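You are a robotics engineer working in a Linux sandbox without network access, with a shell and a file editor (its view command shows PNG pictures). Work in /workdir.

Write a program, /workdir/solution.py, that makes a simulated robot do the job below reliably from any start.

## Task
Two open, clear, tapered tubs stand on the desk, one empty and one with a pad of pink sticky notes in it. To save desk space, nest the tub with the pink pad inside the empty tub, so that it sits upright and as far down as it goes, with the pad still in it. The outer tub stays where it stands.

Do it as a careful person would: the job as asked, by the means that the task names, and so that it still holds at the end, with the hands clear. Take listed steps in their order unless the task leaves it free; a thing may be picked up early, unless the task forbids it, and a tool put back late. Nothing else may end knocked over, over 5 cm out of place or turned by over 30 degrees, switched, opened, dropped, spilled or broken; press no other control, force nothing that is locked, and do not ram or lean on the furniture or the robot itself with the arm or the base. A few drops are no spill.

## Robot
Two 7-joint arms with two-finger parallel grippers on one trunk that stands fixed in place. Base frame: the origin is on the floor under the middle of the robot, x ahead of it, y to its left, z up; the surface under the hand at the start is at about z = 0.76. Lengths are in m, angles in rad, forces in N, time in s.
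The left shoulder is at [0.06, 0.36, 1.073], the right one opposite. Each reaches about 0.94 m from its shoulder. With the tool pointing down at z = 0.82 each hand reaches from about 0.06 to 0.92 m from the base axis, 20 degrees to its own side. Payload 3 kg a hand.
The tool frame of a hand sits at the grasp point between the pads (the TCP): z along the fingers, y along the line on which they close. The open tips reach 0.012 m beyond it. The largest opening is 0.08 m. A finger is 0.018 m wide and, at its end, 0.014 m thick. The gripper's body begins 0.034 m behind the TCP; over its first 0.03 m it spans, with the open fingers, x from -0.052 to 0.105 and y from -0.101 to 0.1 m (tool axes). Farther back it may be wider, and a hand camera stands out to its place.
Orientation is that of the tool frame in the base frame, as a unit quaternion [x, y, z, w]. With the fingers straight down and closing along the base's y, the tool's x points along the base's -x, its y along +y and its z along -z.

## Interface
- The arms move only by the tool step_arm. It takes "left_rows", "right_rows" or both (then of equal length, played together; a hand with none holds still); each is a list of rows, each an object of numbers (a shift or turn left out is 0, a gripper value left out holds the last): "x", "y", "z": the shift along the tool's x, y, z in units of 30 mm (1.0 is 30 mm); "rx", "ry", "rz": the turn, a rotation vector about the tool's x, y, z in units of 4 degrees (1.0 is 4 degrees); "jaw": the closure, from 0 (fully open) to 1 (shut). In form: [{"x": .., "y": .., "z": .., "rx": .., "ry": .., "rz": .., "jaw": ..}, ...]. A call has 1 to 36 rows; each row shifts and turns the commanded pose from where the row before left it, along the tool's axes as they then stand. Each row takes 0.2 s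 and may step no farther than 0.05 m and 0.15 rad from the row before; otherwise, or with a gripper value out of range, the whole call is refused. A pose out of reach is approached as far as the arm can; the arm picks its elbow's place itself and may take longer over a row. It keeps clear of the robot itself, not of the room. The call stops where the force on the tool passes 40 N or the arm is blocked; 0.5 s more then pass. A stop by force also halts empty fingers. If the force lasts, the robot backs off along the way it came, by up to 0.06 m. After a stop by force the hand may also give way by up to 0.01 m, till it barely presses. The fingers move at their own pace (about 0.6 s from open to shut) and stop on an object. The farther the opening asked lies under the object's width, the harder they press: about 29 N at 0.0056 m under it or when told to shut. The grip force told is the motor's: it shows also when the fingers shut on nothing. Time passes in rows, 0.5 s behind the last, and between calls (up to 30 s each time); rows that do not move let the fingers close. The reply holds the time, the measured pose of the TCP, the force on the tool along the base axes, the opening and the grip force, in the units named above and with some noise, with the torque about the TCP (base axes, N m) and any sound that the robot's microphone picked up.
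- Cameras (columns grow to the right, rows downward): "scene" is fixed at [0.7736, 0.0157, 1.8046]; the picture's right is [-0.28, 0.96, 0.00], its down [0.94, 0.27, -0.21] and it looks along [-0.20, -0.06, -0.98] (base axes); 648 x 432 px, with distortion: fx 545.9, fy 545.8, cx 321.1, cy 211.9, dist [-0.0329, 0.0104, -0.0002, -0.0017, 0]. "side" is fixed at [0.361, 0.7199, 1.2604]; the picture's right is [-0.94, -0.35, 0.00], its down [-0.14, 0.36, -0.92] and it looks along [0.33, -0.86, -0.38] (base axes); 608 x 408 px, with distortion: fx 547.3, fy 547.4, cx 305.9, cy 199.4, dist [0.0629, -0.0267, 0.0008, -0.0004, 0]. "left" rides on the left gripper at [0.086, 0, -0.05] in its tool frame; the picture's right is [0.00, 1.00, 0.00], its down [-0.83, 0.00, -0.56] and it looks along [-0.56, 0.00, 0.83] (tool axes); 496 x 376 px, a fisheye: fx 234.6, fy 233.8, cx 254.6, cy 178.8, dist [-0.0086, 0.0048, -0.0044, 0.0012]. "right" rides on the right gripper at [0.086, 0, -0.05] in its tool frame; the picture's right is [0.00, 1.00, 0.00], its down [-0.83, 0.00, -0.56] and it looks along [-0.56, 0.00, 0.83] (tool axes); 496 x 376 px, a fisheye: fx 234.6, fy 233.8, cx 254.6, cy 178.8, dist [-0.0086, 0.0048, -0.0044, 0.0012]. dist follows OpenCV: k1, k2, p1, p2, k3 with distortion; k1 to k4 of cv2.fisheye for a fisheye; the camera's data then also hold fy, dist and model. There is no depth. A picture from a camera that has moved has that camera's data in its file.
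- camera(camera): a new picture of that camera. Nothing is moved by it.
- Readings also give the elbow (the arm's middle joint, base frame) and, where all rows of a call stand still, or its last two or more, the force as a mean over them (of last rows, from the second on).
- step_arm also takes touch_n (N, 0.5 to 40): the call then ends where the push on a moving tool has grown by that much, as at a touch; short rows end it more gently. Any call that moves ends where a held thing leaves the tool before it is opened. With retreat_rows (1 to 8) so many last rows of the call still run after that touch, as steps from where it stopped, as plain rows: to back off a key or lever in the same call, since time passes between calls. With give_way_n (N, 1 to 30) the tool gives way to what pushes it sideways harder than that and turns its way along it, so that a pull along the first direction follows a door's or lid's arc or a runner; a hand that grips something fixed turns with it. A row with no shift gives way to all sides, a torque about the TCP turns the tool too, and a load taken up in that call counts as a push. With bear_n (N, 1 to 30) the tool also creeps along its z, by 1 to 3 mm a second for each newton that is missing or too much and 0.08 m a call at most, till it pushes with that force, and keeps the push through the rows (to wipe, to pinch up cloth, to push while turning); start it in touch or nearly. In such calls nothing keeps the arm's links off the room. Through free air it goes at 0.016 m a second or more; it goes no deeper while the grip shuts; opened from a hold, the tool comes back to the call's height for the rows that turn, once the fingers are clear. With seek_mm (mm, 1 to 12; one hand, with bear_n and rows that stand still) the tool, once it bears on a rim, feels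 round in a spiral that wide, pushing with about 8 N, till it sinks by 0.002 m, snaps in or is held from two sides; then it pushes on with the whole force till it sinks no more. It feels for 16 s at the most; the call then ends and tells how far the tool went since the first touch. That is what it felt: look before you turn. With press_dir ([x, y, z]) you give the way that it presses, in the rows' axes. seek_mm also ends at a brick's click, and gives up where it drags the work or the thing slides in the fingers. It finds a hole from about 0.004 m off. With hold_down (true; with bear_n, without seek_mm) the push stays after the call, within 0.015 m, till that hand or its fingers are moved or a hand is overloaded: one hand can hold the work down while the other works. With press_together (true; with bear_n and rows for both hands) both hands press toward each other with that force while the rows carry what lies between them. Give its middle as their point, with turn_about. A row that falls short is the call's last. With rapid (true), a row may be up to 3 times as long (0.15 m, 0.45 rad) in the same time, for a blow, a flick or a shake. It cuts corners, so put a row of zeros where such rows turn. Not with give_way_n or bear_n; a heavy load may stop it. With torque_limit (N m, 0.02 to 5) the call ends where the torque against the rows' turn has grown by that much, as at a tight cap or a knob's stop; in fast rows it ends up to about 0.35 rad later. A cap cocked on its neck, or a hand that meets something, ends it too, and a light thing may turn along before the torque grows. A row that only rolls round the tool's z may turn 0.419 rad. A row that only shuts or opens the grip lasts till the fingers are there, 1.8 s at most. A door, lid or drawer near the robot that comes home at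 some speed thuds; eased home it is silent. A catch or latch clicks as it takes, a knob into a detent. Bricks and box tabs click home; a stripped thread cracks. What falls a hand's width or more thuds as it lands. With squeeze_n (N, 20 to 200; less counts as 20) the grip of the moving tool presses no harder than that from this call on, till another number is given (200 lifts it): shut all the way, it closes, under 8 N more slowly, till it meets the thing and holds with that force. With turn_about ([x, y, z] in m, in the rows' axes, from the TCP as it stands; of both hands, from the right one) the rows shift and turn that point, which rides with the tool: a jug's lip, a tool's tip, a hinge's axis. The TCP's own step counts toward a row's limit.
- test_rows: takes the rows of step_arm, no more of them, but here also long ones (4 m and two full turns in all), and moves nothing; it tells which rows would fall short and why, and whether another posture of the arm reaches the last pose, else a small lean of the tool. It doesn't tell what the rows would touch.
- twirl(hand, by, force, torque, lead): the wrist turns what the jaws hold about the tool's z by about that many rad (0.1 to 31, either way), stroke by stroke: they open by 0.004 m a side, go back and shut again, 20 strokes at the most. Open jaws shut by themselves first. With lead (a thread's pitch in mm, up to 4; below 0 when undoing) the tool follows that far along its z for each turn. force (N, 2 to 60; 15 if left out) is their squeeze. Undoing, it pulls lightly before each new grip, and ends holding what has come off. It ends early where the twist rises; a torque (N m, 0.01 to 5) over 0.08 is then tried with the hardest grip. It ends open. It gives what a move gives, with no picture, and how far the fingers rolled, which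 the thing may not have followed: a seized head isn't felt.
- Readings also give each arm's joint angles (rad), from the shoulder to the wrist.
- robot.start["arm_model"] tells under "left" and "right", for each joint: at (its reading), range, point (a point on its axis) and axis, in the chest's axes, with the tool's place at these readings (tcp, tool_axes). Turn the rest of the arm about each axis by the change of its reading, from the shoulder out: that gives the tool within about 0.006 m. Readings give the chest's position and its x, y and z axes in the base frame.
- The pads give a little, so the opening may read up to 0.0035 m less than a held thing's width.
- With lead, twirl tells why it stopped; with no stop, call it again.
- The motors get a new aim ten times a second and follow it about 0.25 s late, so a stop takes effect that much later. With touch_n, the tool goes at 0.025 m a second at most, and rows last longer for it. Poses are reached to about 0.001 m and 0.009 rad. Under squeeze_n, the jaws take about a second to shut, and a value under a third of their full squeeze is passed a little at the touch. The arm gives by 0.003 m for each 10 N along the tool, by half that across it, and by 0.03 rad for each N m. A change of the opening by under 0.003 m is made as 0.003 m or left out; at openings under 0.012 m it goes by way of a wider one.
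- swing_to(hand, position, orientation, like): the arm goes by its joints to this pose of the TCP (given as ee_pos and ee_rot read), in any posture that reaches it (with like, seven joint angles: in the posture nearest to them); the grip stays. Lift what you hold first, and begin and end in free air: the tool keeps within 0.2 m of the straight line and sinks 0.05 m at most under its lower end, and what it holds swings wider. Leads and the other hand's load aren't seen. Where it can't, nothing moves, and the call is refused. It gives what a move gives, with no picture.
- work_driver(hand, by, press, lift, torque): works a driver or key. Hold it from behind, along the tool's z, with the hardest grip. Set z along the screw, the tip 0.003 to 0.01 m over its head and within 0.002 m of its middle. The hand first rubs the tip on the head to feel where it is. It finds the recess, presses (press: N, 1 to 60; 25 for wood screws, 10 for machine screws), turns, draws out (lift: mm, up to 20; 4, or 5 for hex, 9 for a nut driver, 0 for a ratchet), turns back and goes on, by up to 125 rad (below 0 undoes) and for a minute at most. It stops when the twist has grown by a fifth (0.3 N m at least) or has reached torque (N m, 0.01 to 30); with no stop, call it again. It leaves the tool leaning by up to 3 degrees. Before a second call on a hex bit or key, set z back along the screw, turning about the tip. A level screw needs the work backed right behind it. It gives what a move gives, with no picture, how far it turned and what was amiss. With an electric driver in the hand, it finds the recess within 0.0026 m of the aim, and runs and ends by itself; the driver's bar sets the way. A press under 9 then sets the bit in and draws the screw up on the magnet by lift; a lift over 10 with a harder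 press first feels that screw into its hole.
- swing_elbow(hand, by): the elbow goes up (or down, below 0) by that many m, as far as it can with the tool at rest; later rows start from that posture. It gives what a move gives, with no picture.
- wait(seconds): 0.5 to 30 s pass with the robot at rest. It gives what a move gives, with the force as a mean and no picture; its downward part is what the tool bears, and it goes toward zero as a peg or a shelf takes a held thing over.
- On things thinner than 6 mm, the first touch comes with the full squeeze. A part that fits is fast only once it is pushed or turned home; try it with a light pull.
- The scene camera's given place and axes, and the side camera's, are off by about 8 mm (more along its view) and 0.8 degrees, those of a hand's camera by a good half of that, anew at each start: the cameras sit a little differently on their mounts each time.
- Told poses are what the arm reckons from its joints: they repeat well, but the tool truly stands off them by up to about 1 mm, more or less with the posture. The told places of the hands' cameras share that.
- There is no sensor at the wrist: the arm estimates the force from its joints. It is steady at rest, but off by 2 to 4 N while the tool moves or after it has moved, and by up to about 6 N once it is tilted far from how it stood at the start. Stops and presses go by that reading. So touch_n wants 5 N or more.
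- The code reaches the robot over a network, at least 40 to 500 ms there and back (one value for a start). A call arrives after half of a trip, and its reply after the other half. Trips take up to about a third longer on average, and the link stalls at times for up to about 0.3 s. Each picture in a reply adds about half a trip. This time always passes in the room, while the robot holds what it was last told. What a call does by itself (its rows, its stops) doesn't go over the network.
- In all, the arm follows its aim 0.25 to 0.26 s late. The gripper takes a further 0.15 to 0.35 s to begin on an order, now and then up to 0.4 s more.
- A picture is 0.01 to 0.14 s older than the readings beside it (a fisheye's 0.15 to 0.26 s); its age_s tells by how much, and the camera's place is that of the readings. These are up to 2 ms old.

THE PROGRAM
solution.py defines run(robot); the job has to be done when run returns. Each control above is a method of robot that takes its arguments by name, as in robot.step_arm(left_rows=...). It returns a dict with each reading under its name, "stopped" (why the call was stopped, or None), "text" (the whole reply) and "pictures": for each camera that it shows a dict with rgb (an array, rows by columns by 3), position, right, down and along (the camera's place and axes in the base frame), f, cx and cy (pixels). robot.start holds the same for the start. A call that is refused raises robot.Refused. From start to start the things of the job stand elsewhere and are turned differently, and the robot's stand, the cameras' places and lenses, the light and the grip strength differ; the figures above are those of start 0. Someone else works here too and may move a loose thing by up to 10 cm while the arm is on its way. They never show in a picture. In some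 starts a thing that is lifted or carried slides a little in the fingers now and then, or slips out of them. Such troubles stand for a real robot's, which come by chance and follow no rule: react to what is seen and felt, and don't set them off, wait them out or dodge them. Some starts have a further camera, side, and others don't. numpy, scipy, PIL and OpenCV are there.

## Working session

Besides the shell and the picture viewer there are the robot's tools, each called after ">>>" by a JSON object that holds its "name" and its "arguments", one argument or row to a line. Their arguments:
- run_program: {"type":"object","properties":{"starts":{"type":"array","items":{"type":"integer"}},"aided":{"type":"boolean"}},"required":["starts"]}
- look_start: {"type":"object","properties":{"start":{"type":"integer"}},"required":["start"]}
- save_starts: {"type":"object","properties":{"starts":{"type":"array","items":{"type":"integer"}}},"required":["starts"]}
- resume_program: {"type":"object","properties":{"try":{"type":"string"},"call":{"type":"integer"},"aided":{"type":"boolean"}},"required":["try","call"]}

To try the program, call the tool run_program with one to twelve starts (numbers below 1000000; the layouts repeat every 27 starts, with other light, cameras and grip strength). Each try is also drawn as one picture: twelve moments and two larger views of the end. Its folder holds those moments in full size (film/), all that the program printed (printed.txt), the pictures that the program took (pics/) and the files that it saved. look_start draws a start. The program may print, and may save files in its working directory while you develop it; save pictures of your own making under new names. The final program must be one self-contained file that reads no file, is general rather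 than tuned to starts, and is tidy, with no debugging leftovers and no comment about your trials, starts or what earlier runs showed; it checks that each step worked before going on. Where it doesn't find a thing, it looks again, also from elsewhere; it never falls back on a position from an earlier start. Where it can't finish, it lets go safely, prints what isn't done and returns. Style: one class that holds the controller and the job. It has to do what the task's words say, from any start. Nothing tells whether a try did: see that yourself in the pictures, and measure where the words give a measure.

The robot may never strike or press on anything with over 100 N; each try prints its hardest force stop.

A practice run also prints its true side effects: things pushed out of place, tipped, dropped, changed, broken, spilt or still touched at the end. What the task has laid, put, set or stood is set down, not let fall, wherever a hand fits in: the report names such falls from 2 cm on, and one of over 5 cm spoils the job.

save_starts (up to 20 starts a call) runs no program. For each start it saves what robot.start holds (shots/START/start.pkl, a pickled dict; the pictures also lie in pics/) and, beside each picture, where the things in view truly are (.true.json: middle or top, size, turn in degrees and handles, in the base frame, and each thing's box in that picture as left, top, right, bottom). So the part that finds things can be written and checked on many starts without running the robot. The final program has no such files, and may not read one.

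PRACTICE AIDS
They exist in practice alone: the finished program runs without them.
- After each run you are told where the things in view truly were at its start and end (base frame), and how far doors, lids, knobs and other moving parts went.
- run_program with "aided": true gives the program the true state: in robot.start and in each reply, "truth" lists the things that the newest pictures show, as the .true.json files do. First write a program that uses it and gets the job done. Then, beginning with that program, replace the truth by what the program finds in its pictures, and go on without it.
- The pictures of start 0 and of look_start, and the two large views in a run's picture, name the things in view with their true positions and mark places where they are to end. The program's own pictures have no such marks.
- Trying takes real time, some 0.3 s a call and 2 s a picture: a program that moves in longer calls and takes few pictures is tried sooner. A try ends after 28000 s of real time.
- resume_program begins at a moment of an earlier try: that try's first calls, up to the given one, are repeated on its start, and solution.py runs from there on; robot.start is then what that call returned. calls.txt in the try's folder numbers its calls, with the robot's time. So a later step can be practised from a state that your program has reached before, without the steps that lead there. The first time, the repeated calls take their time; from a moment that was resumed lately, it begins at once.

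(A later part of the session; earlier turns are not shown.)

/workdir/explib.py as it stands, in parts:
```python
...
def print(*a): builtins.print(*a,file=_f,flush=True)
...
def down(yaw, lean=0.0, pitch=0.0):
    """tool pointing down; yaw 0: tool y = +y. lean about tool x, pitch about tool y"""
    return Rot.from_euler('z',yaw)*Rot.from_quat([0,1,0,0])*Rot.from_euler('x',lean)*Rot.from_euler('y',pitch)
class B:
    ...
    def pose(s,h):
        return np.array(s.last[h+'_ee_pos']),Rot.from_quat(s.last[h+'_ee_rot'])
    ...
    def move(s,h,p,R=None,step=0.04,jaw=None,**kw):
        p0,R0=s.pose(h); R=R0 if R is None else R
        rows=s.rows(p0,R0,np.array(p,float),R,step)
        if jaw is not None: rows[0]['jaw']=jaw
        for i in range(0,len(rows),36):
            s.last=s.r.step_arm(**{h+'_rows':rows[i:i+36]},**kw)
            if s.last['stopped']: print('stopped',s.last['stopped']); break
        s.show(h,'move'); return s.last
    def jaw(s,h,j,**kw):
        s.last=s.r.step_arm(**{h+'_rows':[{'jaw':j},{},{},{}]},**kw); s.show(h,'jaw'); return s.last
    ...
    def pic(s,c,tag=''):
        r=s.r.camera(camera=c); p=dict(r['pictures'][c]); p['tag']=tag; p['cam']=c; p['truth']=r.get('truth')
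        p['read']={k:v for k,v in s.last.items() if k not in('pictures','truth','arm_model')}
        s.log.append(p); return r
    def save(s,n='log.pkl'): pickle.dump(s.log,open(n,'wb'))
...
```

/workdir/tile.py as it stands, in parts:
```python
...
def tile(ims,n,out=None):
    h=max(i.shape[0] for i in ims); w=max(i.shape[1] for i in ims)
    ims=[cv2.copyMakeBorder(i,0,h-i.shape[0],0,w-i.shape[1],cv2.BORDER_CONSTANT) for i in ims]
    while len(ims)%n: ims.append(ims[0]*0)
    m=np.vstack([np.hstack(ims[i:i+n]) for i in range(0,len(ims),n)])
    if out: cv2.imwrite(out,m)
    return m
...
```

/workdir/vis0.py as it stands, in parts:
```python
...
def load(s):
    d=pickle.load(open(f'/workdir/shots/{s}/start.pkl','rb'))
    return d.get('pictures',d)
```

View /workdir/v/t.png

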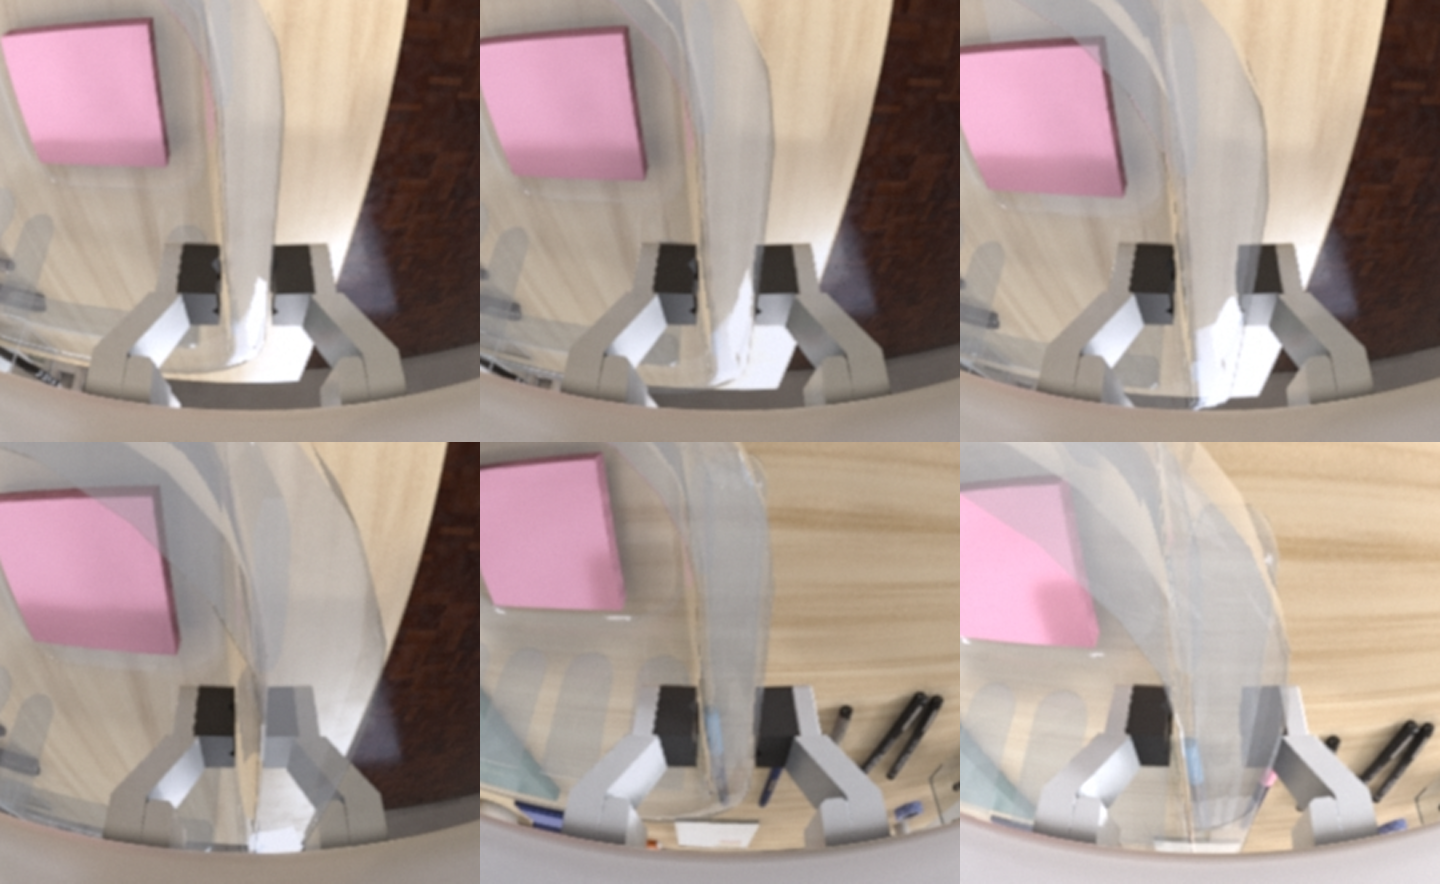

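```bash
cd /workdir; cat > e3.py <<'E'
HALF=(0.0955,0.0855); LEAN=np.radians(9.3); GZ=0.858
SH={'left':np.array([0.06,0.36,1.073]),'right':np.array([0.06,-0.36,1.073])}
def wrap(a): return (a+np.pi)%(2*np.pi)-np.pi
def stretch(h,p,R):
    z=R.apply([0,0,1]); d=p-0.207*z-SH[h]; al=d@z
    return np.hypot(np.linalg.norm(d-al*z)-0.088,al)
def q7(h,p,psi):
    az=np.arctan2(p[1]-SH[h][1],p[0]-SH[h][0]); a=(psi-az)*(1 if h=='left' else -1)
    return wrap(a+0.785)
def grasp(t,k,flip,z):
    a=t[2]+k*np.pi/2; n=np.array([np.cos(a),np.sin(a),0]); ez=np.array([0,0,1.])
    zt=-np.cos(LEAN)*ez-np.sin(LEAN)*n; yt=flip*(n*np.cos(LEAN)-ez*np.sin(LEAN))
    R=Rot.from_matrix(np.stack([np.cross(yt,zt),yt,zt],1))
    return np.array([t[0],t[1],z])+n*(HALF[k%2]-0.0063),R,a-flip*np.pi/2
def plan(A,Bb):
    best=[]
    for h in SH:
        for k in range(4):
            for flip in(1,-1):
                for k2 in(k,k+2):
                    p,R,psi=grasp(A,k,flip,GZ+0.12); p2,R2,psi2=grasp(Bb,k2,flip,GZ+0.12)
                    s=max(stretch(h,p,R),stretch(h,p2,R2)); j1,j2=q7(h,p,psi),q7(h,p2,psi2)
                    if max(abs(j1),abs(j2))>2.5 or s>0.712 or abs(j1-j2)>2.6: continue
                    best.append((max(s,0.64)*20+0.3*abs(j1-j2)+0.15*abs(j1-0.785)+0.3*(k%2==0),h,k,flip,k2,s,j1,j2))
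    return min(best)
def run(robot):
    b=B(robot); known={}
    def upd(r,tag=''):
        tb=[t for t in r['truth'] if t['name']=='storage box']; pad=[t for t in r['truth'] if t['name']=='sticky notes']
        print('   T',tag,[(t['centre'],t['yaw'],t['tilt']) for t in tb+pad])
        return [np.array([t['centre'][0],t['centre'][1],np.radians(t['yaw'])]) for t in tb]
    tb=sorted(upd(robot.start),key=lambda t:-t[1]); A,O=tb
    def near(r,t,tag=''):
        c=upd(r,tag); c=min(c,key=lambda q:np.linalg.norm(q[:2]-t[:2])); return c if np.linalg.norm(c[:2]-t[:2])<0.15 else t
    b.move('left',[A[0]-0.0,A[1],1.03],down(0,0,0.15)); A=near(b.pic('left','viewA'),A)
    b.move('right',[O[0]-0.0,O[1],1.03],down(0,0,0.15)); O=near(b.pic('right','viewO'),O)
    pl=plan(A,O); print('plan',pl); _,h,k,flip,k2,*_=pl; o='left' if h=='right' else 'right'; sg=1 if o=='left' else -1
    b.move(o,[0.42,sg*0.5,1.1],down(0)); b.pic('scene','clear')
    p,R,psi=grasp(A,k,flip,GZ)
    def via(p,R,j):
        p0,R0=b.pose(h); psi0=np.arctan2(*(-R0.apply([1,0,0]))[[1,0]]); j0=q7(h,p0,psi0)
        if abs(j-j0)>2.0: b.move(h,p0,Rot.from_euler('z',(j-j0)/2*(1 if h=='left' else -1))*R0)
        b.move(h,p,R)
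    via(p+[0,0,0.12],R,q7(h,p,psi)); A=near(b.pic(h,'pre'),A)
    p,R,psi=grasp(A,k,flip,GZ); zt=R.apply([0,0,1])
    b.move(h,p-0.04*zt,R,jaw=0.3); A=near(b.pic(h,'pre2'),A)
    p,R,psi=grasp(A,k,flip,GZ)
    b.move(h,p-0.04*zt,R); b.move(h,p,R,step=0.015); upd(b.pic(h,'open'))
    b.jaw(h,1.0); upd(b.pic(h,'shut'))
    b.move(h,p+[0,0,0.015],R,step=0.01); upd(b.pic(h,'lift1'))
    b.move(h,p+[0,0,0.125],R,step=0.025); upd(b.pic(h,'lift2'))
    p2,R2,psi2=grasp(O,k2,flip,GZ)
    b.move(h,p2+[0,0,0.125],R2,step=0.025); r=b.pic(h,'over'); upd(r); b.pic('scene','over')
    c=[t for t in r['truth'] if t['name']=='storage box' and t['centre'][2]<0.82]
    if c: O=min([np.array([t['centre'][0],t['centre'][1],np.radians(t['yaw'])]) for t in c],key=lambda q:np.linalg.norm(q[:2]-O[:2]))
    p2,R2,psi2=grasp(O,k2,flip,GZ)
    b.move(h,p2+[0,0,0.125],R2,step=0.025)
    b.move(h,p2+[0,0,0.06],R2,step=0.015); upd(b.pic(h,'half'))
    b.move(h,p2+[0,0,0.0],R2,step=0.004,touch_n=6); upd(b.pic(h,'down'))
    b.jaw(h,0.6); upd(b.pic(h,'released'))
    p,R=b.pose(h); b.move(h,p-0.1*R.apply([0,0,1]),R,step=0.02); upd(b.pic(h,'after'))
    b.pic('side','after')
    b.save()
E
cat explib.py e3.py > solution.py
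```

```text
(no output)
```

>>> {"name": "run_program", "arguments": {
  "starts": [0,3],
  "aided": true
}}

```text
start 0: the program ran to its end; ended at 30 s after 32 calls; force stops 0; side effects: none; picture: runs/006_start0/film.png
truly, at the start (base frame, m): storage box middle [0.75, 0.2, 0.811], turned -90.0 degrees; storage box middle [0.697, -0.165, 0.811], turned 45.0 degrees; sticky notes middle [0.75, 0.2, 0.769], turned -90.0 degrees
truly, at the end (base frame, m): storage box middle [0.698, -0.166, 0.881], turned -135.0 degrees; storage box middle [0.698, -0.166, 0.811], turned 45.0 degrees; sticky notes middle [0.699, -0.166, 0.839], turned -135.0 degrees; black label key middle [0.946, -0.147, 0.813], slid to -0.0 (shut 0.0, open 0.003); brush label key middle [0.946, -0.18, 0.813], slid to -0.0 (shut 0.0, open 0.003); felt label key middle [0.946, -0.213, 0.813], slid to -0.0 (shut 0.0, open 0.003); label printer power switch middle [0.964, -0.206, 0.815], slid to 0.0 (shut 0.0, open 0.014); journal cover middle [0.98, 0.015, 0.776], turned to -0.0 degrees (shut 0.0, open 184.0); label printer middle [0.995, -0.18, 0.785], turned -90.0 degrees; bullet journal middle [0.98, 0.015, 0.767], turned -90.0 degrees
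truly, parts that move: journal cover turns from 0 (shut) to 184 (open) degrees: -0 at the start, -0 to -0 on the way, -0 at the end; brush label key slides from 0 (shut) to 3 (open) mm: -0 at the start, -0 to -0 on the way, -0 at the end; black label key slides from 0 (shut) to 3 (open) mm: -0 at the start, -0 to -0 on the way, -0 at the end; felt label key slides from 0 (shut) to 3 (open) mm: -0 at the start, -0 to -0 on the way, -0 at the end; label printer power switch slides from 0 (shut) to 14 (open) mm: 0 at the start, 0 to 0 on the way, 0 at the end; label printer lid turns from 0 (shut) to 105 (open) degrees: -0 at the start, -0 to -0 on the way, -0 at the end

start 3: the program ran to its end; ended at 39 s after 32 calls; force stops 0; side effects: none; picture: runs/006_start3/film.png
truly, at the start (base frame, m): storage box middle [0.75, 0.1, 0.811], turned -90.0 degrees; storage box middle [0.74, -0.338, 0.811], turned -80.0 degrees
truly, at the end (base frame, m): storage box middle [0.741, -0.339, 0.88], turned -80.0 degrees; storage box middle [0.741, -0.339, 0.811], turned -80.0 degrees; sticky notes middle [0.741, -0.339, 0.838], turned -80.0 degrees; felt label key middle [0.946, -0.313, 0.813], slid to -0.0 (shut 0.0, open 0.003); brush label key middle [0.946, -0.28, 0.813], slid to -0.0 (shut 0.0, open 0.003); black label key middle [0.946, -0.247, 0.813], slid to -0.0 (shut 0.0, open 0.003); label printer power switch middle [0.964, -0.306, 0.815], slid to 0.0 (shut 0.0, open 0.014); label printer middle [0.995, -0.28, 0.785], turned -90.0 degrees; label printer lid middle [1.026, -0.28, 0.808], turned to -0.0 degrees (shut 0.0, open 105.0); label tape cassette middle [1.023, -0.28, 0.797], turned -90.0 degrees
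truly, parts that move: journal cover turns from 0 (shut) to 184 (open) degrees: -0 at the start, -0 to -0 on the way, -0 at the end; felt label key slides from 0 (shut) to 3 (open) mm: -0 at the start, -0 to -0 on the way, -0 at the end; brush label key slides from 0 (shut) to 3 (open) mm: -0 at the start, -0 to -0 on the way, -0 at the end; black label key slides from 0 (shut) to 3 (open) mm: -0 at the start, -0 to -0 on the way, -0 at the end; label printer power switch slides from 0 (shut) to 14 (open) mm: 0 at the start, 0 to 0 on the way, 0 at the end; label printer lid turns from 0 (shut) to 105 (open) degrees: -0 at the start, -0 to -0 on the way, -0 at the end
```

```bash
cd /workdir; cut -c1-200 runs/006_start3/log.txt | tail -32; python3 - <<'E'
import pickle; from tile import tile
import cv2
ims=[]
for r in ('006_start0','006_start3'):
    L={(p['cam'] if p['cam'] in('side','scene') else 'h',p['tag']):p for p in pickle.load(open(f'runs/{r}/log.pkl','rb'))}
    ims+=[L[k]['rgb'][:,:,::-1] for k in (('h','over'),('h','down'),('side','after'))]
tile(ims,3,'v/t.png')
E
```

```text
   T  [([0.75, 0.1, 0.811], -90.0, 0), ([0.74, -0.338, 0.811], -80.0, 0)]
move left 2.3 [0.7496, 0.1004, 1.0309] [0.0, 0.997, -0.002, -0.075] F [2.2, -0.5, 0.8] w 0.0799 0.0
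   T  [([0.75, 0.1, 0.811], -90.0, 0), ([0.74, -0.338, 0.811], -80.0, 0), ([0.75, 0.1, 0.769], -90.0, 0)]
move right 5.0 [0.7403, -0.3378, 1.0303] [-0.002, 0.997, 0.001, -0.073] F [0.5, 0.1, 0.2] w 0.0799 0.0
   T  [([0.75, 0.1, 0.811], -90.0, 0), ([0.74, -0.338, 0.811], -80.0, 0), ([0.75, 0.1, 0.769], -90.0, 0)]
plan (np.float64(13.545852052476862), 'right', 3, 1, 3, np.float64(0.6582579467031925), np.float64(-0.14030735705023645), np.float64(-0.9466307399018254))
move left 9.5 [0.4207, 0.4999, 1.1012] [0.0, 1.0, 0.002, 0.0] F [1.1, -1.3, 0.7] w 0.0799 0.1
move right 14.1 [0.6721, 0.0992, 0.9766] [-0.703, 0.707, -0.056, 0.054] F [1.1, 1.6, 1.0] w 0.0799 0.1
   T  [([0.75, 0.1, 0.811], -90.0, 0), ([0.74, -0.338, 0.811], -80.0, 0), ([0.75, 0.1, 0.769], -90.0, 0)]
move right 15.4 [0.6647, 0.1006, 0.8971] [0.705, -0.704, 0.058, -0.058] F [1.7, -0.6, 1.0] w 0.0561 0.0
   T  [([0.75, 0.1, 0.811], -90.0, 0), ([0.74, -0.338, 0.811], -80.0, 0), ([0.75, 0.1, 0.769], -90.0, 0)]
move right 16.7 [0.6641, 0.099, 0.897] [0.705, -0.704, 0.058, -0.058] F [2.0, -0.2, -0.1] w 0.0561 0.0
move right 18.1 [0.6709, 0.1007, 0.8584] [0.705, -0.704, 0.058, -0.058] F [1.2, 0.6, -0.6] w 0.0561 0.0
   T  [([0.75, 0.1, 0.811], -90.0, 0), ([0.74, -0.338, 0.811], -80.0, 0), ([0.75, 0.1, 0.769], -90.0, 0)]
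jaw right 21.2 [0.6707, 0.1005, 0.8581] [0.705, -0.704, 0.057, -0.057] F [1.3, 0.5, -0.8] w 0.0145 20.2
   T  [([0.75, 0.1, 0.811], -90.0, 0), ([0.74, -0.338, 0.811], -80.0, 0), ([0.75, 0.1, 0.769], -90.0, 0)]
move right 22.6 [0.6701, 0.1004, 0.8735] [0.706, -0.704, 0.055, -0.056] F [1.7, -1.2, -2.4] w 0.0145 20.2
   T  [([0.749, 0.1, 0.826], -90.0, 0), ([0.74, -0.338, 0.811], -80.0, 0), ([0.749, 0.1, 0.784], -90.0, 0)]
move right 24.5 [0.6706, 0.1001, 0.9826] [-0.702, 0.707, -0.058, 0.055] F [1.0, 0.7, -4.0] w 0.0145 20.0
   T  [([0.75, 0.099, 0.935], -90.0, 0), ([0.74, -0.338, 0.811], -80.0, 0), ([0.75, 0.099, 0.893], -90.0, 0)]
move right 29.3 [0.6638, -0.3519, 0.9821] [0.763, -0.641, 0.053, -0.064] F [0.5, -0.4, -3.4] w 0.0145 20.2
   T  [([0.742, -0.339, 0.935], -80.0, 0), ([0.74, -0.338, 0.811], -80.0, 0), ([0.742, -0.339, 0.893], -80.0, 0)]
move right 30.9 [0.662, -0.3515, 0.9819] [0.765, -0.639, 0.052, -0.065] F [0.2, 0.0, -4.1] w 0.0145 20.4
move right 32.6 [0.6621, -0.3522, 0.9265] [0.764, -0.639, 0.058, -0.065] F [-3.6, 0.7, 11.8] w 0.0145 20.0
   T  [([0.741, -0.339, 0.88], -80.0, 1), ([0.741, -0.339, 0.811], -80.0, 0), ([0.741, -0.339, 0.838], -80.0, 1)]
stopped stopped in row 2 (right hand): the force on the tool changed by as much as was asked; the commanded pose now lies on the row's line, as far along as the tool got
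move right 34.0 [0.662, -0.3521, 0.9261] [0.764, -0.639, 0.059, -0.066] F [0.5, 0.9, -0.5] w 0.0145 20.2
   T  [([0.741, -0.339, 0.88], -80.0, 1), ([0.741, -0.339, 0.811], -80.0, 0), ([0.741, -0.339, 0.838], -80.0, 1)]
jaw right 36.0 [0.6623, -0.352, 0.9252] [0.764, -0.64, 0.051, -0.06] F [2.0, 1.0, 0.4] w 0.0323 0.1
   T  [([0.741, -0.339, 0.88], -80.0, 1), ([0.741, -0.339, 0.811], -80.0, 0), ([0.741, -0.339, 0.838], -80.0, 1)]
move right 38.1 [0.646, -0.3549, 1.024] [0.764, -0.64, 0.051, -0.06] F [0.2, 0.0, -1.5] w 0.0323 0.1
   T  [([0.741, -0.339, 0.88], -80.0, 1), ([0.741, -0.339, 0.811], -80.0, 0), ([0.741, -0.339, 0.838], -80.0, 1)]
```

View /workdir/v/t.png

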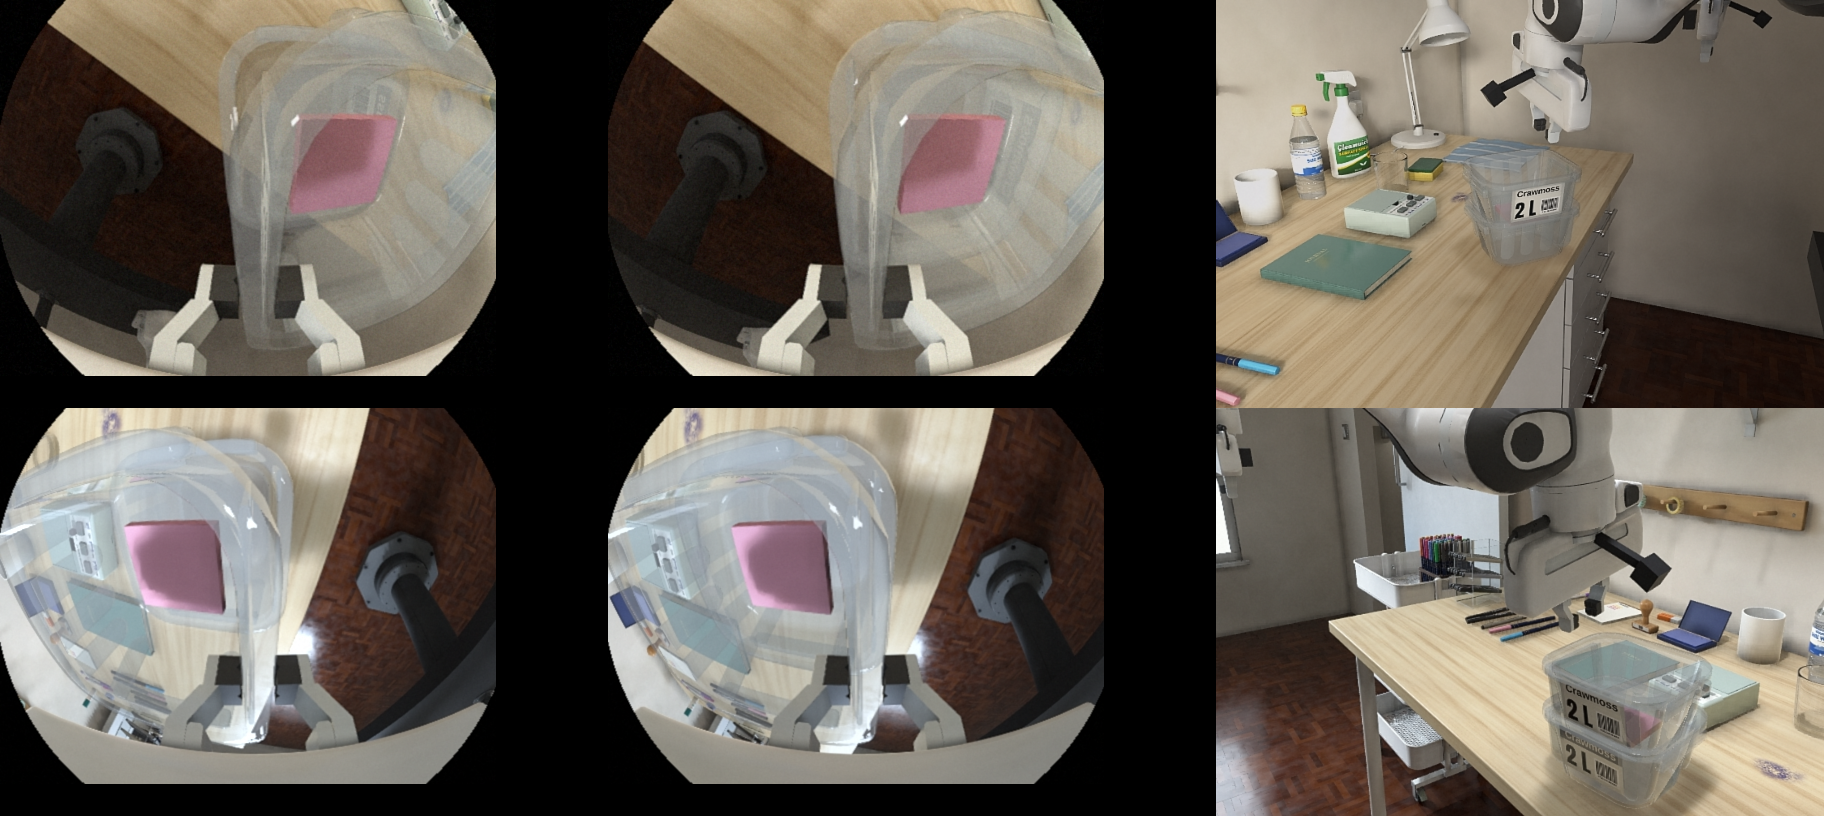

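```bash
cd /workdir; sed -n '1,/^def run/p' e3.py | head -n -1 > e3h.py; cat > e4.py <<'E'
def run(robot):
    b=B(robot); b.show=lambda *a:None
    def upd(tag=''):
        r=b.last; tb=[t for t in r['truth'] if t['name']=='storage box']
        print('T',tag,[(t['centre'],t['yaw'],t['tilt']) for t in tb],r[h+'_ee_pos'][2],r[h+'_ft_force'])
        return [np.array([t['centre'][0],t['centre'][1],np.radians(t['yaw'])]) for t in sorted(tb,key=lambda t:(t['centre'][2],t['centre'][1]))]
    h='right'; O,A=upd()
    k=3; flip=1
    b.move('left',[0.42,0.5,1.1],down(0))
    p,R,psi=grasp(A,k,flip,GZ)
    b.move(h,p+[0,0,0.1],R,jaw=0.4); b.move(h,p,R); b.jaw(h,1.0)
    b.move(h,p+[0,0,0.125],R,step=0.025)
    k2=min((1,3),key=lambda k:grasp(O,k,flip,GZ)[0][0]); print(k2)
    p2,R2,_=grasp(O,k2,flip,GZ); b.move(h,p2+[0,0,0.125],R2,step=0.025)
    for d in [(0,0,0),(0.004,0,0),(-0.004,0,0),(0,0.004,0),(0,-0.004,0),(0,0,0.06),(0,0,-0.06),(0.009,0,0),(0,0.009,0),(0.007,0.007,0),(0,0,0.15),(0,0,0.3),(0,0,1.57),(0,0,0)]:
        p2,R2,_=grasp(O+d,k2,flip,GZ)
        b.move(h,p2+[0,0,0.115],R2,step=0.025)
        b.move(h,p2+[0,0,0.0],R2,step=0.005,touch_n=5); O=upd(str(d))[0]
        b.pic('side','side'+str(d))
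        p,R=b.pose(h)
        if d!=(0,0,0) or len(b.log)<3: b.move(h,p+[0,0,0.04],R,step=0.02)
    b.jaw(h,0.6); O=upd('released')[0]
    p,R=b.pose(h); b.move(h,p+[0,0,0.04],R,step=0.02)
    # push on the pad in the middle is out of finger reach; push on rims
    for kk in (k2,k2+1,k2-1):
        p2,R2,ps=grasp(O,kk,flip,GZ)
        b.move(h,p2+[0,0,0.12],down(ps),jaw=1.0)
        b.move(h,p2+[0,0,0.03],down(ps),step=0.004,touch_n=30); O=upd('push')[0]
        b.move(h,p2+[0,0,0.12],down(ps))
    b.move(h,[0.5,-0.5,1.1],down(0),jaw=0)
    b.move('left',[O[0]-0.0,O[1]+0.22,1.0],down(-np.pi/2)); b.pic('left','s0')
    b.move('left',[O[0]-0.0,O[1]+0.19,0.91],down(-np.pi/2,0,-0.3)); b.pic('left','s1')
    b.move('left',[O[0]-0.075,O[1]+0.15,0.85],down(-np.pi/2,0,-0.3)); b.pic('left','s2')
    b.move('left',[O[0]-0.075,O[1]+0.19,0.95],down(-np.pi/2))
    upd('end')
    b.save()
E
cat explib.py e3h.py e4.py > solution.py
```

```text
(no output)
```

>>> {"name": "run_program", "arguments": {
  "starts": [18],
  "aided": true
}}

```text
start 18: the program ran to its end; ended at 137 s after 80 calls; force stops 0; side effects: none; picture: runs/007_start18/film.png
truly, at the start (base frame, m): storage box middle [0.7, 0.15, 0.811], turned -90.0 degrees; storage box middle [0.675, -0.194, 0.811], turned -106.0 degrees; sticky notes middle [0.7, 0.15, 0.769], turned -90.0 degrees; fineliner cap middle [0.896, 0.476, 0.898], turned 96.0 degrees; fineliner cap middle [0.894, 0.488, 0.898], turned 93.0 degrees; fineliner cap middle [0.853, 0.321, 0.766], turned 92.0 degrees; fineliner cap middle [0.894, 0.5, 0.898], turned 88.0 degrees; brush pen cap middle [0.859, 0.283, 0.766], turned 87.0 degrees; brush pen cap middle [0.854, 0.226, 0.766], turned 93.0 degrees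; drawing pen cap middle [0.844, 0.375, 0.766], turned 85.0 degrees; fineliner cap middle [0.892, 0.512, 0.898], turned 92.0 degrees; lettering pen cap middle [0.891, 0.477, 0.854], turned 95.0 degrees; drawing pen cap middle [0.852, 0.396, 0.766], turned 94.0 degrees; fineliner cap middle [0.893, 0.524, 0.898], turned 92.0 degrees; lettering pen cap middle [0.892, 0.492, 0.853], turned 98.0 degrees; fineliner cap middle [0.893, 0.537, 0.898], turned 98.0 degrees
truly, at the end (base frame, m): storage box middle [0.691, -0.14, 0.885], turned -111.0 degrees; storage box middle [0.689, -0.148, 0.811], turned -113.0 degrees; sticky notes middle [0.688, -0.143, 0.837], turned -113.0 degrees; brush pen cap middle [0.854, 0.226, 0.766], turned 93.0 degrees; journal cover middle [0.93, -0.035, 0.776], turned to -0.0 degrees (shut 0.0, open 184.0); bullet journal middle [0.93, -0.035, 0.767], turned -90.0 degrees; brush pen cap middle [0.859, 0.283, 0.766], turned 87.0 degrees; black label key middle [0.896, -0.197, 0.813], slid to -0.0 (shut 0.0, open 0.003); fineliner cap middle [0.853, 0.321, 0.766], turned 92.0 degrees; brush label key middle [0.896, -0.23, 0.813], slid to -0.0 (shut 0.0, open 0.003); brush pen middle [0.93, 0.23, 0.766], turned 93.0 degrees; felt label key middle [0.896, -0.263, 0.813], slid to -0.0 (shut 0.0, open 0.003); label printer power switch middle [0.914, -0.256, 0.815], slid to 0.0 (shut 0.0, open 0.014); drawing pen cap middle [0.844, 0.375, 0.766], turned 85.0 degrees
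truly, parts that move: journal cover turns from 0 (shut) to 184 (open) degrees: -0 at the start, -0 to -0 on the way, -0 at the end; black label key slides from 0 (shut) to 3 (open) mm: -0 at the start, -0 to -0 on the way, -0 at the end; brush label key slides from 0 (shut) to 3 (open) mm: -0 at the start, -0 to -0 on the way, -0 at the end; felt label key slides from 0 (shut) to 3 (open) mm: -0 at the start, -0 to -0 on the way, -0 at the end; label printer power switch slides from 0 (shut) to 14 (open) mm: 0 at the start, 0 to 0 on the way, 0 at the end; label printer lid turns from 0 (shut) to 105 (open) degrees: -0 at the start, -0 to -0 on the way, -0 at the end
```

```bash
cd /workdir; grep -v '^stopped' runs/007_start18/log.txt| cut -c1-200 ; python3 - <<'E'
import pickle; from tile import tile
import cv2
L=pickle.load(open(f'runs/007_start18/log.pkl','rb'))
ims=[cv2.resize(p['rgb'][:,:,::-1],None,fx=1.2,fy=1.2,interpolation=cv2.INTER_CUBIC) for p in (L[0],L[-2],L[-1])]
tile(ims,3,'v/t.png')
E
```

```text
T  [([0.7, 0.15, 0.811], -90.0, 0), ([0.675, -0.194, 0.811], -106.0, 0)] 1.0989 [0.0, 0.0, 0.0]
3
T (0, 0, 0) [([0.675, -0.195, 0.881], -106.0, 1), ([0.675, -0.195, 0.811], -106.0, 0)] 0.9275 [-1.1, -0.8, -2.6]
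T (0.004, 0, 0) [([0.681, -0.197, 0.887], -106.0, 3), ([0.675, -0.195, 0.811], -106.0, 0)] 0.9308 [-1.3, 0.9, -1.4]
T (-0.004, 0, 0) [([0.671, -0.195, 0.881], -106.0, 1), ([0.671, -0.195, 0.811], -106.0, 0)] 0.9274 [0.0, -1.6, -1.3]
T (0, 0.004, 0) [([0.672, -0.191, 0.881], -106.0, 1), ([0.672, -0.191, 0.811], -106.0, 0)] 0.9268 [0.4, -0.5, -2.9]
T (0, -0.004, 0) [([0.673, -0.197, 0.885], -106.0, 4), ([0.673, -0.192, 0.811], -105.0, 0)] 0.9285 [-1.0, -1.3, -2.3]
T (0, 0, 0.06) [([0.673, -0.195, 0.885], -102.0, 3), ([0.673, -0.193, 0.811], -104.0, 0)] 0.9317 [-0.7, 0.0, -2.3]
T (0, 0, -0.06) [([0.673, -0.195, 0.886], -107.0, 4), ([0.674, -0.193, 0.811], -105.0, 0)] 0.9322 [-0.8, 0.6, -3.6]
T (0.009, 0, 0) [([0.685, -0.195, 0.886], -105.0, 3), ([0.679, -0.196, 0.811], -103.0, 0)] 0.9304 [-1.3, 0.1, -0.3]
T (0, 0.009, 0) [([0.681, -0.186, 0.887], -103.0, 3), ([0.679, -0.192, 0.811], -103.0, 0)] 0.9344 [-1.2, -0.7, -3.7]
T (0.007, 0.007, 0) [([0.688, -0.179, 0.906], -102.0, 8), ([0.68, -0.192, 0.811], -102.0, 0)] 0.9536 [-0.7, -0.7, -3.6]
T (0, 0, 0.15) [([0.681, -0.183, 0.9], -92.0, 11), ([0.68, -0.192, 0.811], -102.0, 0)] 0.9471 [-0.8, -0.9, -1.3]
T (0, 0, 0.3) [([0.681, -0.182, 0.898], -83.0, 13), ([0.682, -0.193, 0.811], -100.0, 0)] 0.9421 [-1.3, -0.9, -2.0]
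T (0, 0, 1.57) [([0.669, -0.19, 0.898], -7.0, 16), ([0.68, -0.192, 0.811], -100.0, 0)] 0.9448 [1.2, -0.4, -2.4]
T (0, 0, 0) [([0.683, -0.176, 0.897], -97.0, 17), ([0.68, -0.192, 0.811], -100.0, 0)] 0.9438 [-1.4, -1.6, -1.5]
T released [([0.68, -0.185, 0.885], -98.0, 25), ([0.68, -0.192, 0.811], -100.0, 0)] 0.9438 [-1.4, -1.5, -0.2]
T push [([0.681, -0.186, 0.886], -97.0, 25), ([0.681, -0.192, 0.811], -100.0, 0)] 0.9548 [-0.4, 0.8, 3.0]
T push [([0.681, -0.185, 0.885], -98.0, 26), ([0.681, -0.193, 0.811], -100.0, 0)] 0.9071 [-1.8, 0.6, 3.5]
T push [([0.691, -0.14, 0.885], -111.0, 26), ([0.689, -0.148, 0.811], -113.0, 0)] 0.9606 [-0.3, -1.0, 2.1]
T end [([0.691, -0.14, 0.885], -111.0, 26), ([0.689, -0.148, 0.811], -113.0, 0)] 1.1012 [-1.4, 0.4, -0.2]
```

View /workdir/v/t.png

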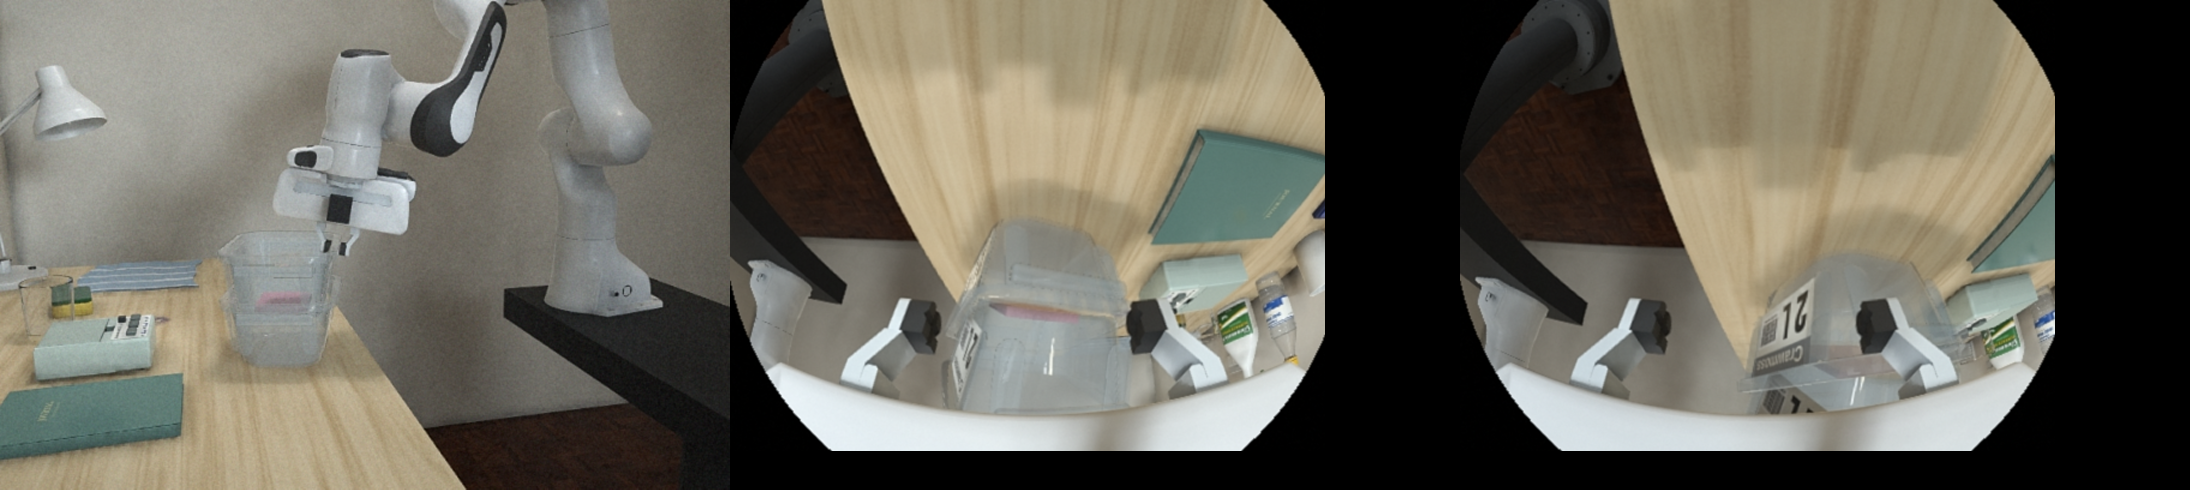

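```bash
cd /workdir; cat > e5.py <<'E'
def run(robot):
    b=B(robot); b.show=lambda *a:None
    def upd(tag=''):
        r=b.last; tb=[t for t in r['truth'] if t['name']=='storage box']
        print('T',tag,[(t['centre'],t['yaw'],t['tilt'],t['foot_top_z']) for t in tb],r[h+'_ee_pos'][2],r[h+'_ft_force'])
        return [np.array([t['centre'][0],t['centre'][1],np.radians(t['yaw'])]) for t in sorted(tb,key=lambda t:(t['centre'][2],t['centre'][1]))]
    h='right'; O,A=upd()
    b.move('left',[0.42,0.5,1.1],down(0))
    def side(tag,z):
        b.move(h,[O[0]-0.13,O[1]-0.075,1.0],down(0,0,-0.9),jaw=0)
        b.move(h,[O[0]-0.125,O[1]-0.075,z],down(0,0,-0.9)); b.pic(h,tag)
        b.move(h,[O[0]-0.13,O[1]-0.075,1.05],down(0,0,-0.9))
    side('alone',0.85)
    k=3; flip=1
    p,R,psi=grasp(A,k,flip,GZ)
    b.move(h,p+[0,0,0.1],R,jaw=0.4); b.move(h,p,R); b.jaw(h,1.0)
    b.move(h,p+[0,0,0.125],R,step=0.025)
    k2=3
    p2,R2,_=grasp(O,k2,flip,GZ); b.move(h,p2+[0,0,0.125],R2,step=0.025); O,I=upd('over')
    p2=p2+np.r_[O[:2]-I[:2],0]
    b.move(h,p2+[0,0,0.085],R2,step=0.02); O,I=upd('85')
    for z in (0.080,0.076,0.073,0.071,0.070,0.069,0.068):
        b.move(h,p2+[0,0,z],R2,step=0.002); upd(str(z))
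    b.jaw(h,0.6); O=upd('released')[0]
    p,R=b.pose(h); b.move(h,p+[0,0,0.06],R,step=0.02)
    side('nested',0.88)
    # push with both hands at once on the two short ends
    pts={}
    for hh,kk in (('right',2),('left',0)):
        pts[hh]=grasp(O,kk,1,0.99)[0]
    ends=sorted(pts.values(),key=lambda p:p[0])
    print(ends)
    b.move(h,[O[0],O[1],1.05],down(0),jaw=1.0)
    for kk in (3,0,1,2):
        p2,R2,ps=grasp(O,kk,flip,GZ)
        b.move(h,p2+[0,0,0.1],down(0))
        b.move(h,p2+[0,0,0.05],down(0),step=0.002,touch_n=5); upd('touch')
        b.move(h,p2+[0,0,0.05],down(0),step=0.002,touch_n=28); upd('push')
        b.move(h,p2+[0,0,0.1],down(0)); O=upd('up')[0]
    b.save()
E
cat explib.py e3h.py e5.py > solution.py
```

```text
(no output)
```

>>> {"name": "run_program", "arguments": {
  "starts": [16],
  "aided": true
}}

```text
start 16: the program ran to its end; ended at 75 s after 41 calls; force stops 0; side effects: none; picture: runs/008_start16/film.png
truly, at the start (base frame, m): storage box middle [0.7, 0.15, 0.811], turned -90.0 degrees; storage box middle [0.648, -0.231, 0.811], turned 0.0 degrees; sticky notes middle [0.7, 0.15, 0.769], turned -90.0 degrees; fineliner cap middle [0.896, 0.476, 0.898], turned 96.0 degrees; fineliner cap middle [0.894, 0.488, 0.898], turned 93.0 degrees; fineliner cap middle [0.894, 0.5, 0.898], turned 88.0 degrees; brush pen cap middle [0.854, 0.226, 0.766], turned 93.0 degrees; fineliner cap middle [0.892, 0.512, 0.898], turned 92.0 degrees; brush pen cap middle [0.859, 0.283, 0.766], turned 87.0 degrees; fineliner cap middle [0.853, 0.321, 0.766], turned 92.0 degrees; lettering pen cap middle [0.891, 0.477, 0.854], turned 95.0 degrees; fineliner cap middle [0.893, 0.524, 0.898], turned 92.0 degrees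; drawing pen cap middle [0.844, 0.375, 0.766], turned 85.0 degrees; lettering pen cap middle [0.892, 0.492, 0.853], turned 98.0 degrees; fineliner cap middle [0.893, 0.537, 0.898], turned 98.0 degrees
truly, at the end (base frame, m): storage box middle [0.646, -0.23, 0.88], turned 0.0 degrees; storage box middle [0.647, -0.23, 0.811], turned 0.0 degrees; sticky notes middle [0.646, -0.23, 0.838], turned -1.0 degrees; brush label key middle [0.896, -0.23, 0.813], slid to -0.0 (shut 0.0, open 0.003); felt label key middle [0.896, -0.263, 0.813], slid to -0.0 (shut 0.0, open 0.003); black label key middle [0.896, -0.197, 0.813], slid to -0.0 (shut 0.0, open 0.003); label printer power switch middle [0.914, -0.256, 0.815], slid to 0.0 (shut 0.0, open 0.014); label printer middle [0.945, -0.23, 0.785], turned -90.0 degrees; label printer lid middle [0.976, -0.23, 0.808], turned to -0.0 degrees (shut 0.0, open 105.0); label tape cassette middle [0.973, -0.23, 0.797], turned -90.0 degrees
truly, parts that move: felt label key slides from 0 (shut) to 3 (open) mm: -0 at the start, -0 to -0 on the way, -0 at the end; brush label key slides from 0 (shut) to 3 (open) mm: -0 at the start, -0 to -0 on the way, -0 at the end; black label key slides from 0 (shut) to 3 (open) mm: -0 at the start, -0 to -0 on the way, -0 at the end; label printer power switch slides from 0 (shut) to 14 (open) mm: 0 at the start, 0 to 0 on the way, 0 at the end; journal cover turns from 0 (shut) to 184 (open) degrees: -0 at the start, -0 to -0 on the way, -0 at the end; label printer lid turns from 0 (shut) to 105 (open) degrees: -0 at the start, -0 to -0 on the way, -0 at the end
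```

```bash
cd /workdir; R=$(ls -d runs/*start16|tail -1); grep -v '^stopped' $R/log.txt| cut -c1-200 ; python3 - $R <<'E'
import pickle,sys; from tile import tile
import cv2,numpy as np
L=pickle.load(open(f'{sys.argv[1]}/log.pkl','rb'))
ims=[cv2.resize(p['rgb'][::-1,::-1,::-1][50:330,0:330],None,fx=2.8,fy=2.8,interpolation=cv2.INTER_CUBIC) for p in L]
tile(ims,2,'v/t.png')
E
```

```text
T  [([0.7, 0.15, 0.811], -90.0, 0, [0.76, 0.862]), ([0.648, -0.231, 0.811], 0.0, 0, [0.76, 0.862])] 1.1825 [0.0, 0.0, 0.0]
T over [([0.651, -0.231, 0.935], 0.0, 1, [0.882, 0.988]), ([0.648, -0.231, 0.811], 0.0, 0, [0.76, 0.862])] 0.984 [-0.7, 0.1, -2.9]
T 85 [([0.645, -0.231, 0.894], 0.0, 0, [0.843, 0.945]), ([0.648, -0.231, 0.811], 0.0, 0, [0.76, 0.862])] 0.9421 [-0.8, -0.6, -2.8]
T 0.08 [([0.647, -0.231, 0.89], 0.0, 0, [0.839, 0.941]), ([0.648, -0.231, 0.811], 0.0, 0, [0.76, 0.862])] 0.9384 [-0.6, 0.2, -2.5]
T 0.076 [([0.646, -0.231, 0.885], 0.0, 0, [0.833, 0.937]), ([0.648, -0.231, 0.811], 0.0, 0, [0.76, 0.862])] 0.9341 [0.3, 0.3, -1.4]
T 0.073 [([0.646, -0.231, 0.884], 0.0, 0, [0.832, 0.935]), ([0.648, -0.231, 0.811], 0.0, 0, [0.76, 0.862])] 0.9319 [0.9, -0.5, 0.6]
T 0.071 [([0.646, -0.231, 0.881], 0.0, 0, [0.83, 0.932]), ([0.646, -0.231, 0.811], 0.0, 0, [0.76, 0.863])] 0.9292 [0.5, -0.4, 1.6]
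T 0.07 [([0.646, -0.231, 0.881], 0.0, 0, [0.829, 0.933]), ([0.646, -0.231, 0.811], 0.0, 0, [0.76, 0.862])] 0.9287 [1.3, -0.5, 4.3]
T 0.069 [([0.646, -0.231, 0.881], 0.0, 1, [0.829, 0.933]), ([0.646, -0.231, 0.811], 0.0, 0, [0.76, 0.862])] 0.9286 [2.7, -1.7, 5.4]
T 0.068 [([0.646, -0.231, 0.88], 0.0, 1, [0.828, 0.933]), ([0.646, -0.231, 0.811], 0.0, 0, [0.76, 0.862])] 0.9276 [0.7, -3.4, 10.7]
T released [([0.646, -0.231, 0.881], 0.0, 1, [0.828, 0.933]), ([0.646, -0.231, 0.811], 0.0, 0, [0.76, 0.862])] 0.9278 [0.4, -0.8, 0.2]
[array([ 0.5568, -0.231 ,  0.99  ]), array([ 0.7352, -0.231 ,  0.99  ])]
T touch [([0.646, -0.231, 0.881], 0.0, 1, [0.828, 0.933]), ([0.646, -0.231, 0.811], 0.0, 0, [0.76, 0.862])] 0.9424 [-0.1, 0.1, 0.2]
T push [([0.646, -0.231, 0.88], 0.0, 2, [0.826, 0.934]), ([0.646, -0.231, 0.811], 0.0, 0, [0.76, 0.862])] 0.9404 [-1.5, -3.2, 3.2]
T up [([0.646, -0.231, 0.88], 0.0, 2, [0.826, 0.934]), ([0.646, -0.231, 0.811], 0.0, 0, [0.76, 0.862])] 0.9568 [-0.4, -2.5, -2.7]
T touch [([0.646, -0.231, 0.88], 0.0, 2, [0.826, 0.934]), ([0.646, -0.231, 0.811], 0.0, 0, [0.76, 0.862])] 0.9436 [-0.2, -1.2, 1.0]
T push [([0.645, -0.231, 0.88], 0.0, 4, [0.822, 0.938]), ([0.646, -0.231, 0.811], 0.0, 0, [0.76, 0.862])] 0.9373 [-2.0, -0.3, 2.7]
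T up [([0.645, -0.231, 0.88], 0.0, 4, [0.822, 0.938]), ([0.646, -0.231, 0.811], 0.0, 0, [0.76, 0.862])] 0.9574 [-2.3, 0.0, -1.9]
T touch [([0.645, -0.231, 0.88], 0.0, 4, [0.822, 0.938]), ([0.646, -0.231, 0.811], 0.0, 0, [0.76, 0.862])] 0.9443 [-0.1, -0.6, 2.3]
T push [([0.645, -0.231, 0.88], 0.0, 4, [0.821, 0.939]), ([0.646, -0.231, 0.811], 0.0, 0, [0.76, 0.862])] 0.943 [-0.6, -0.4, 2.9]
T up [([0.645, -0.231, 0.88], 0.0, 4, [0.822, 0.939]), ([0.646, -0.231, 0.811], 0.0, 0, [0.76, 0.862])] 0.9566 [-1.5, -0.4, -1.2]
T touch [([0.645, -0.231, 0.88], 0.0, 4, [0.822, 0.939]), ([0.646, -0.231, 0.811], 0.0, 0, [0.76, 0.862])] 0.9504 [0.7, 0.7, 1.7]
T push [([0.646, -0.23, 0.88], 0.0, 3, [0.824, 0.935]), ([0.647, -0.23, 0.811], 0.0, 0, [0.76, 0.862])] 0.9475 [-3.6, -2.2, 4.7]
T up [([0.646, -0.23, 0.88], 0.0, 3, [0.825, 0.936]), ([0.647, -0.23, 0.811], 0.0, 0, [0.76, 0.862])] 0.9571 [-0.5, -0.4, -1.0]
```

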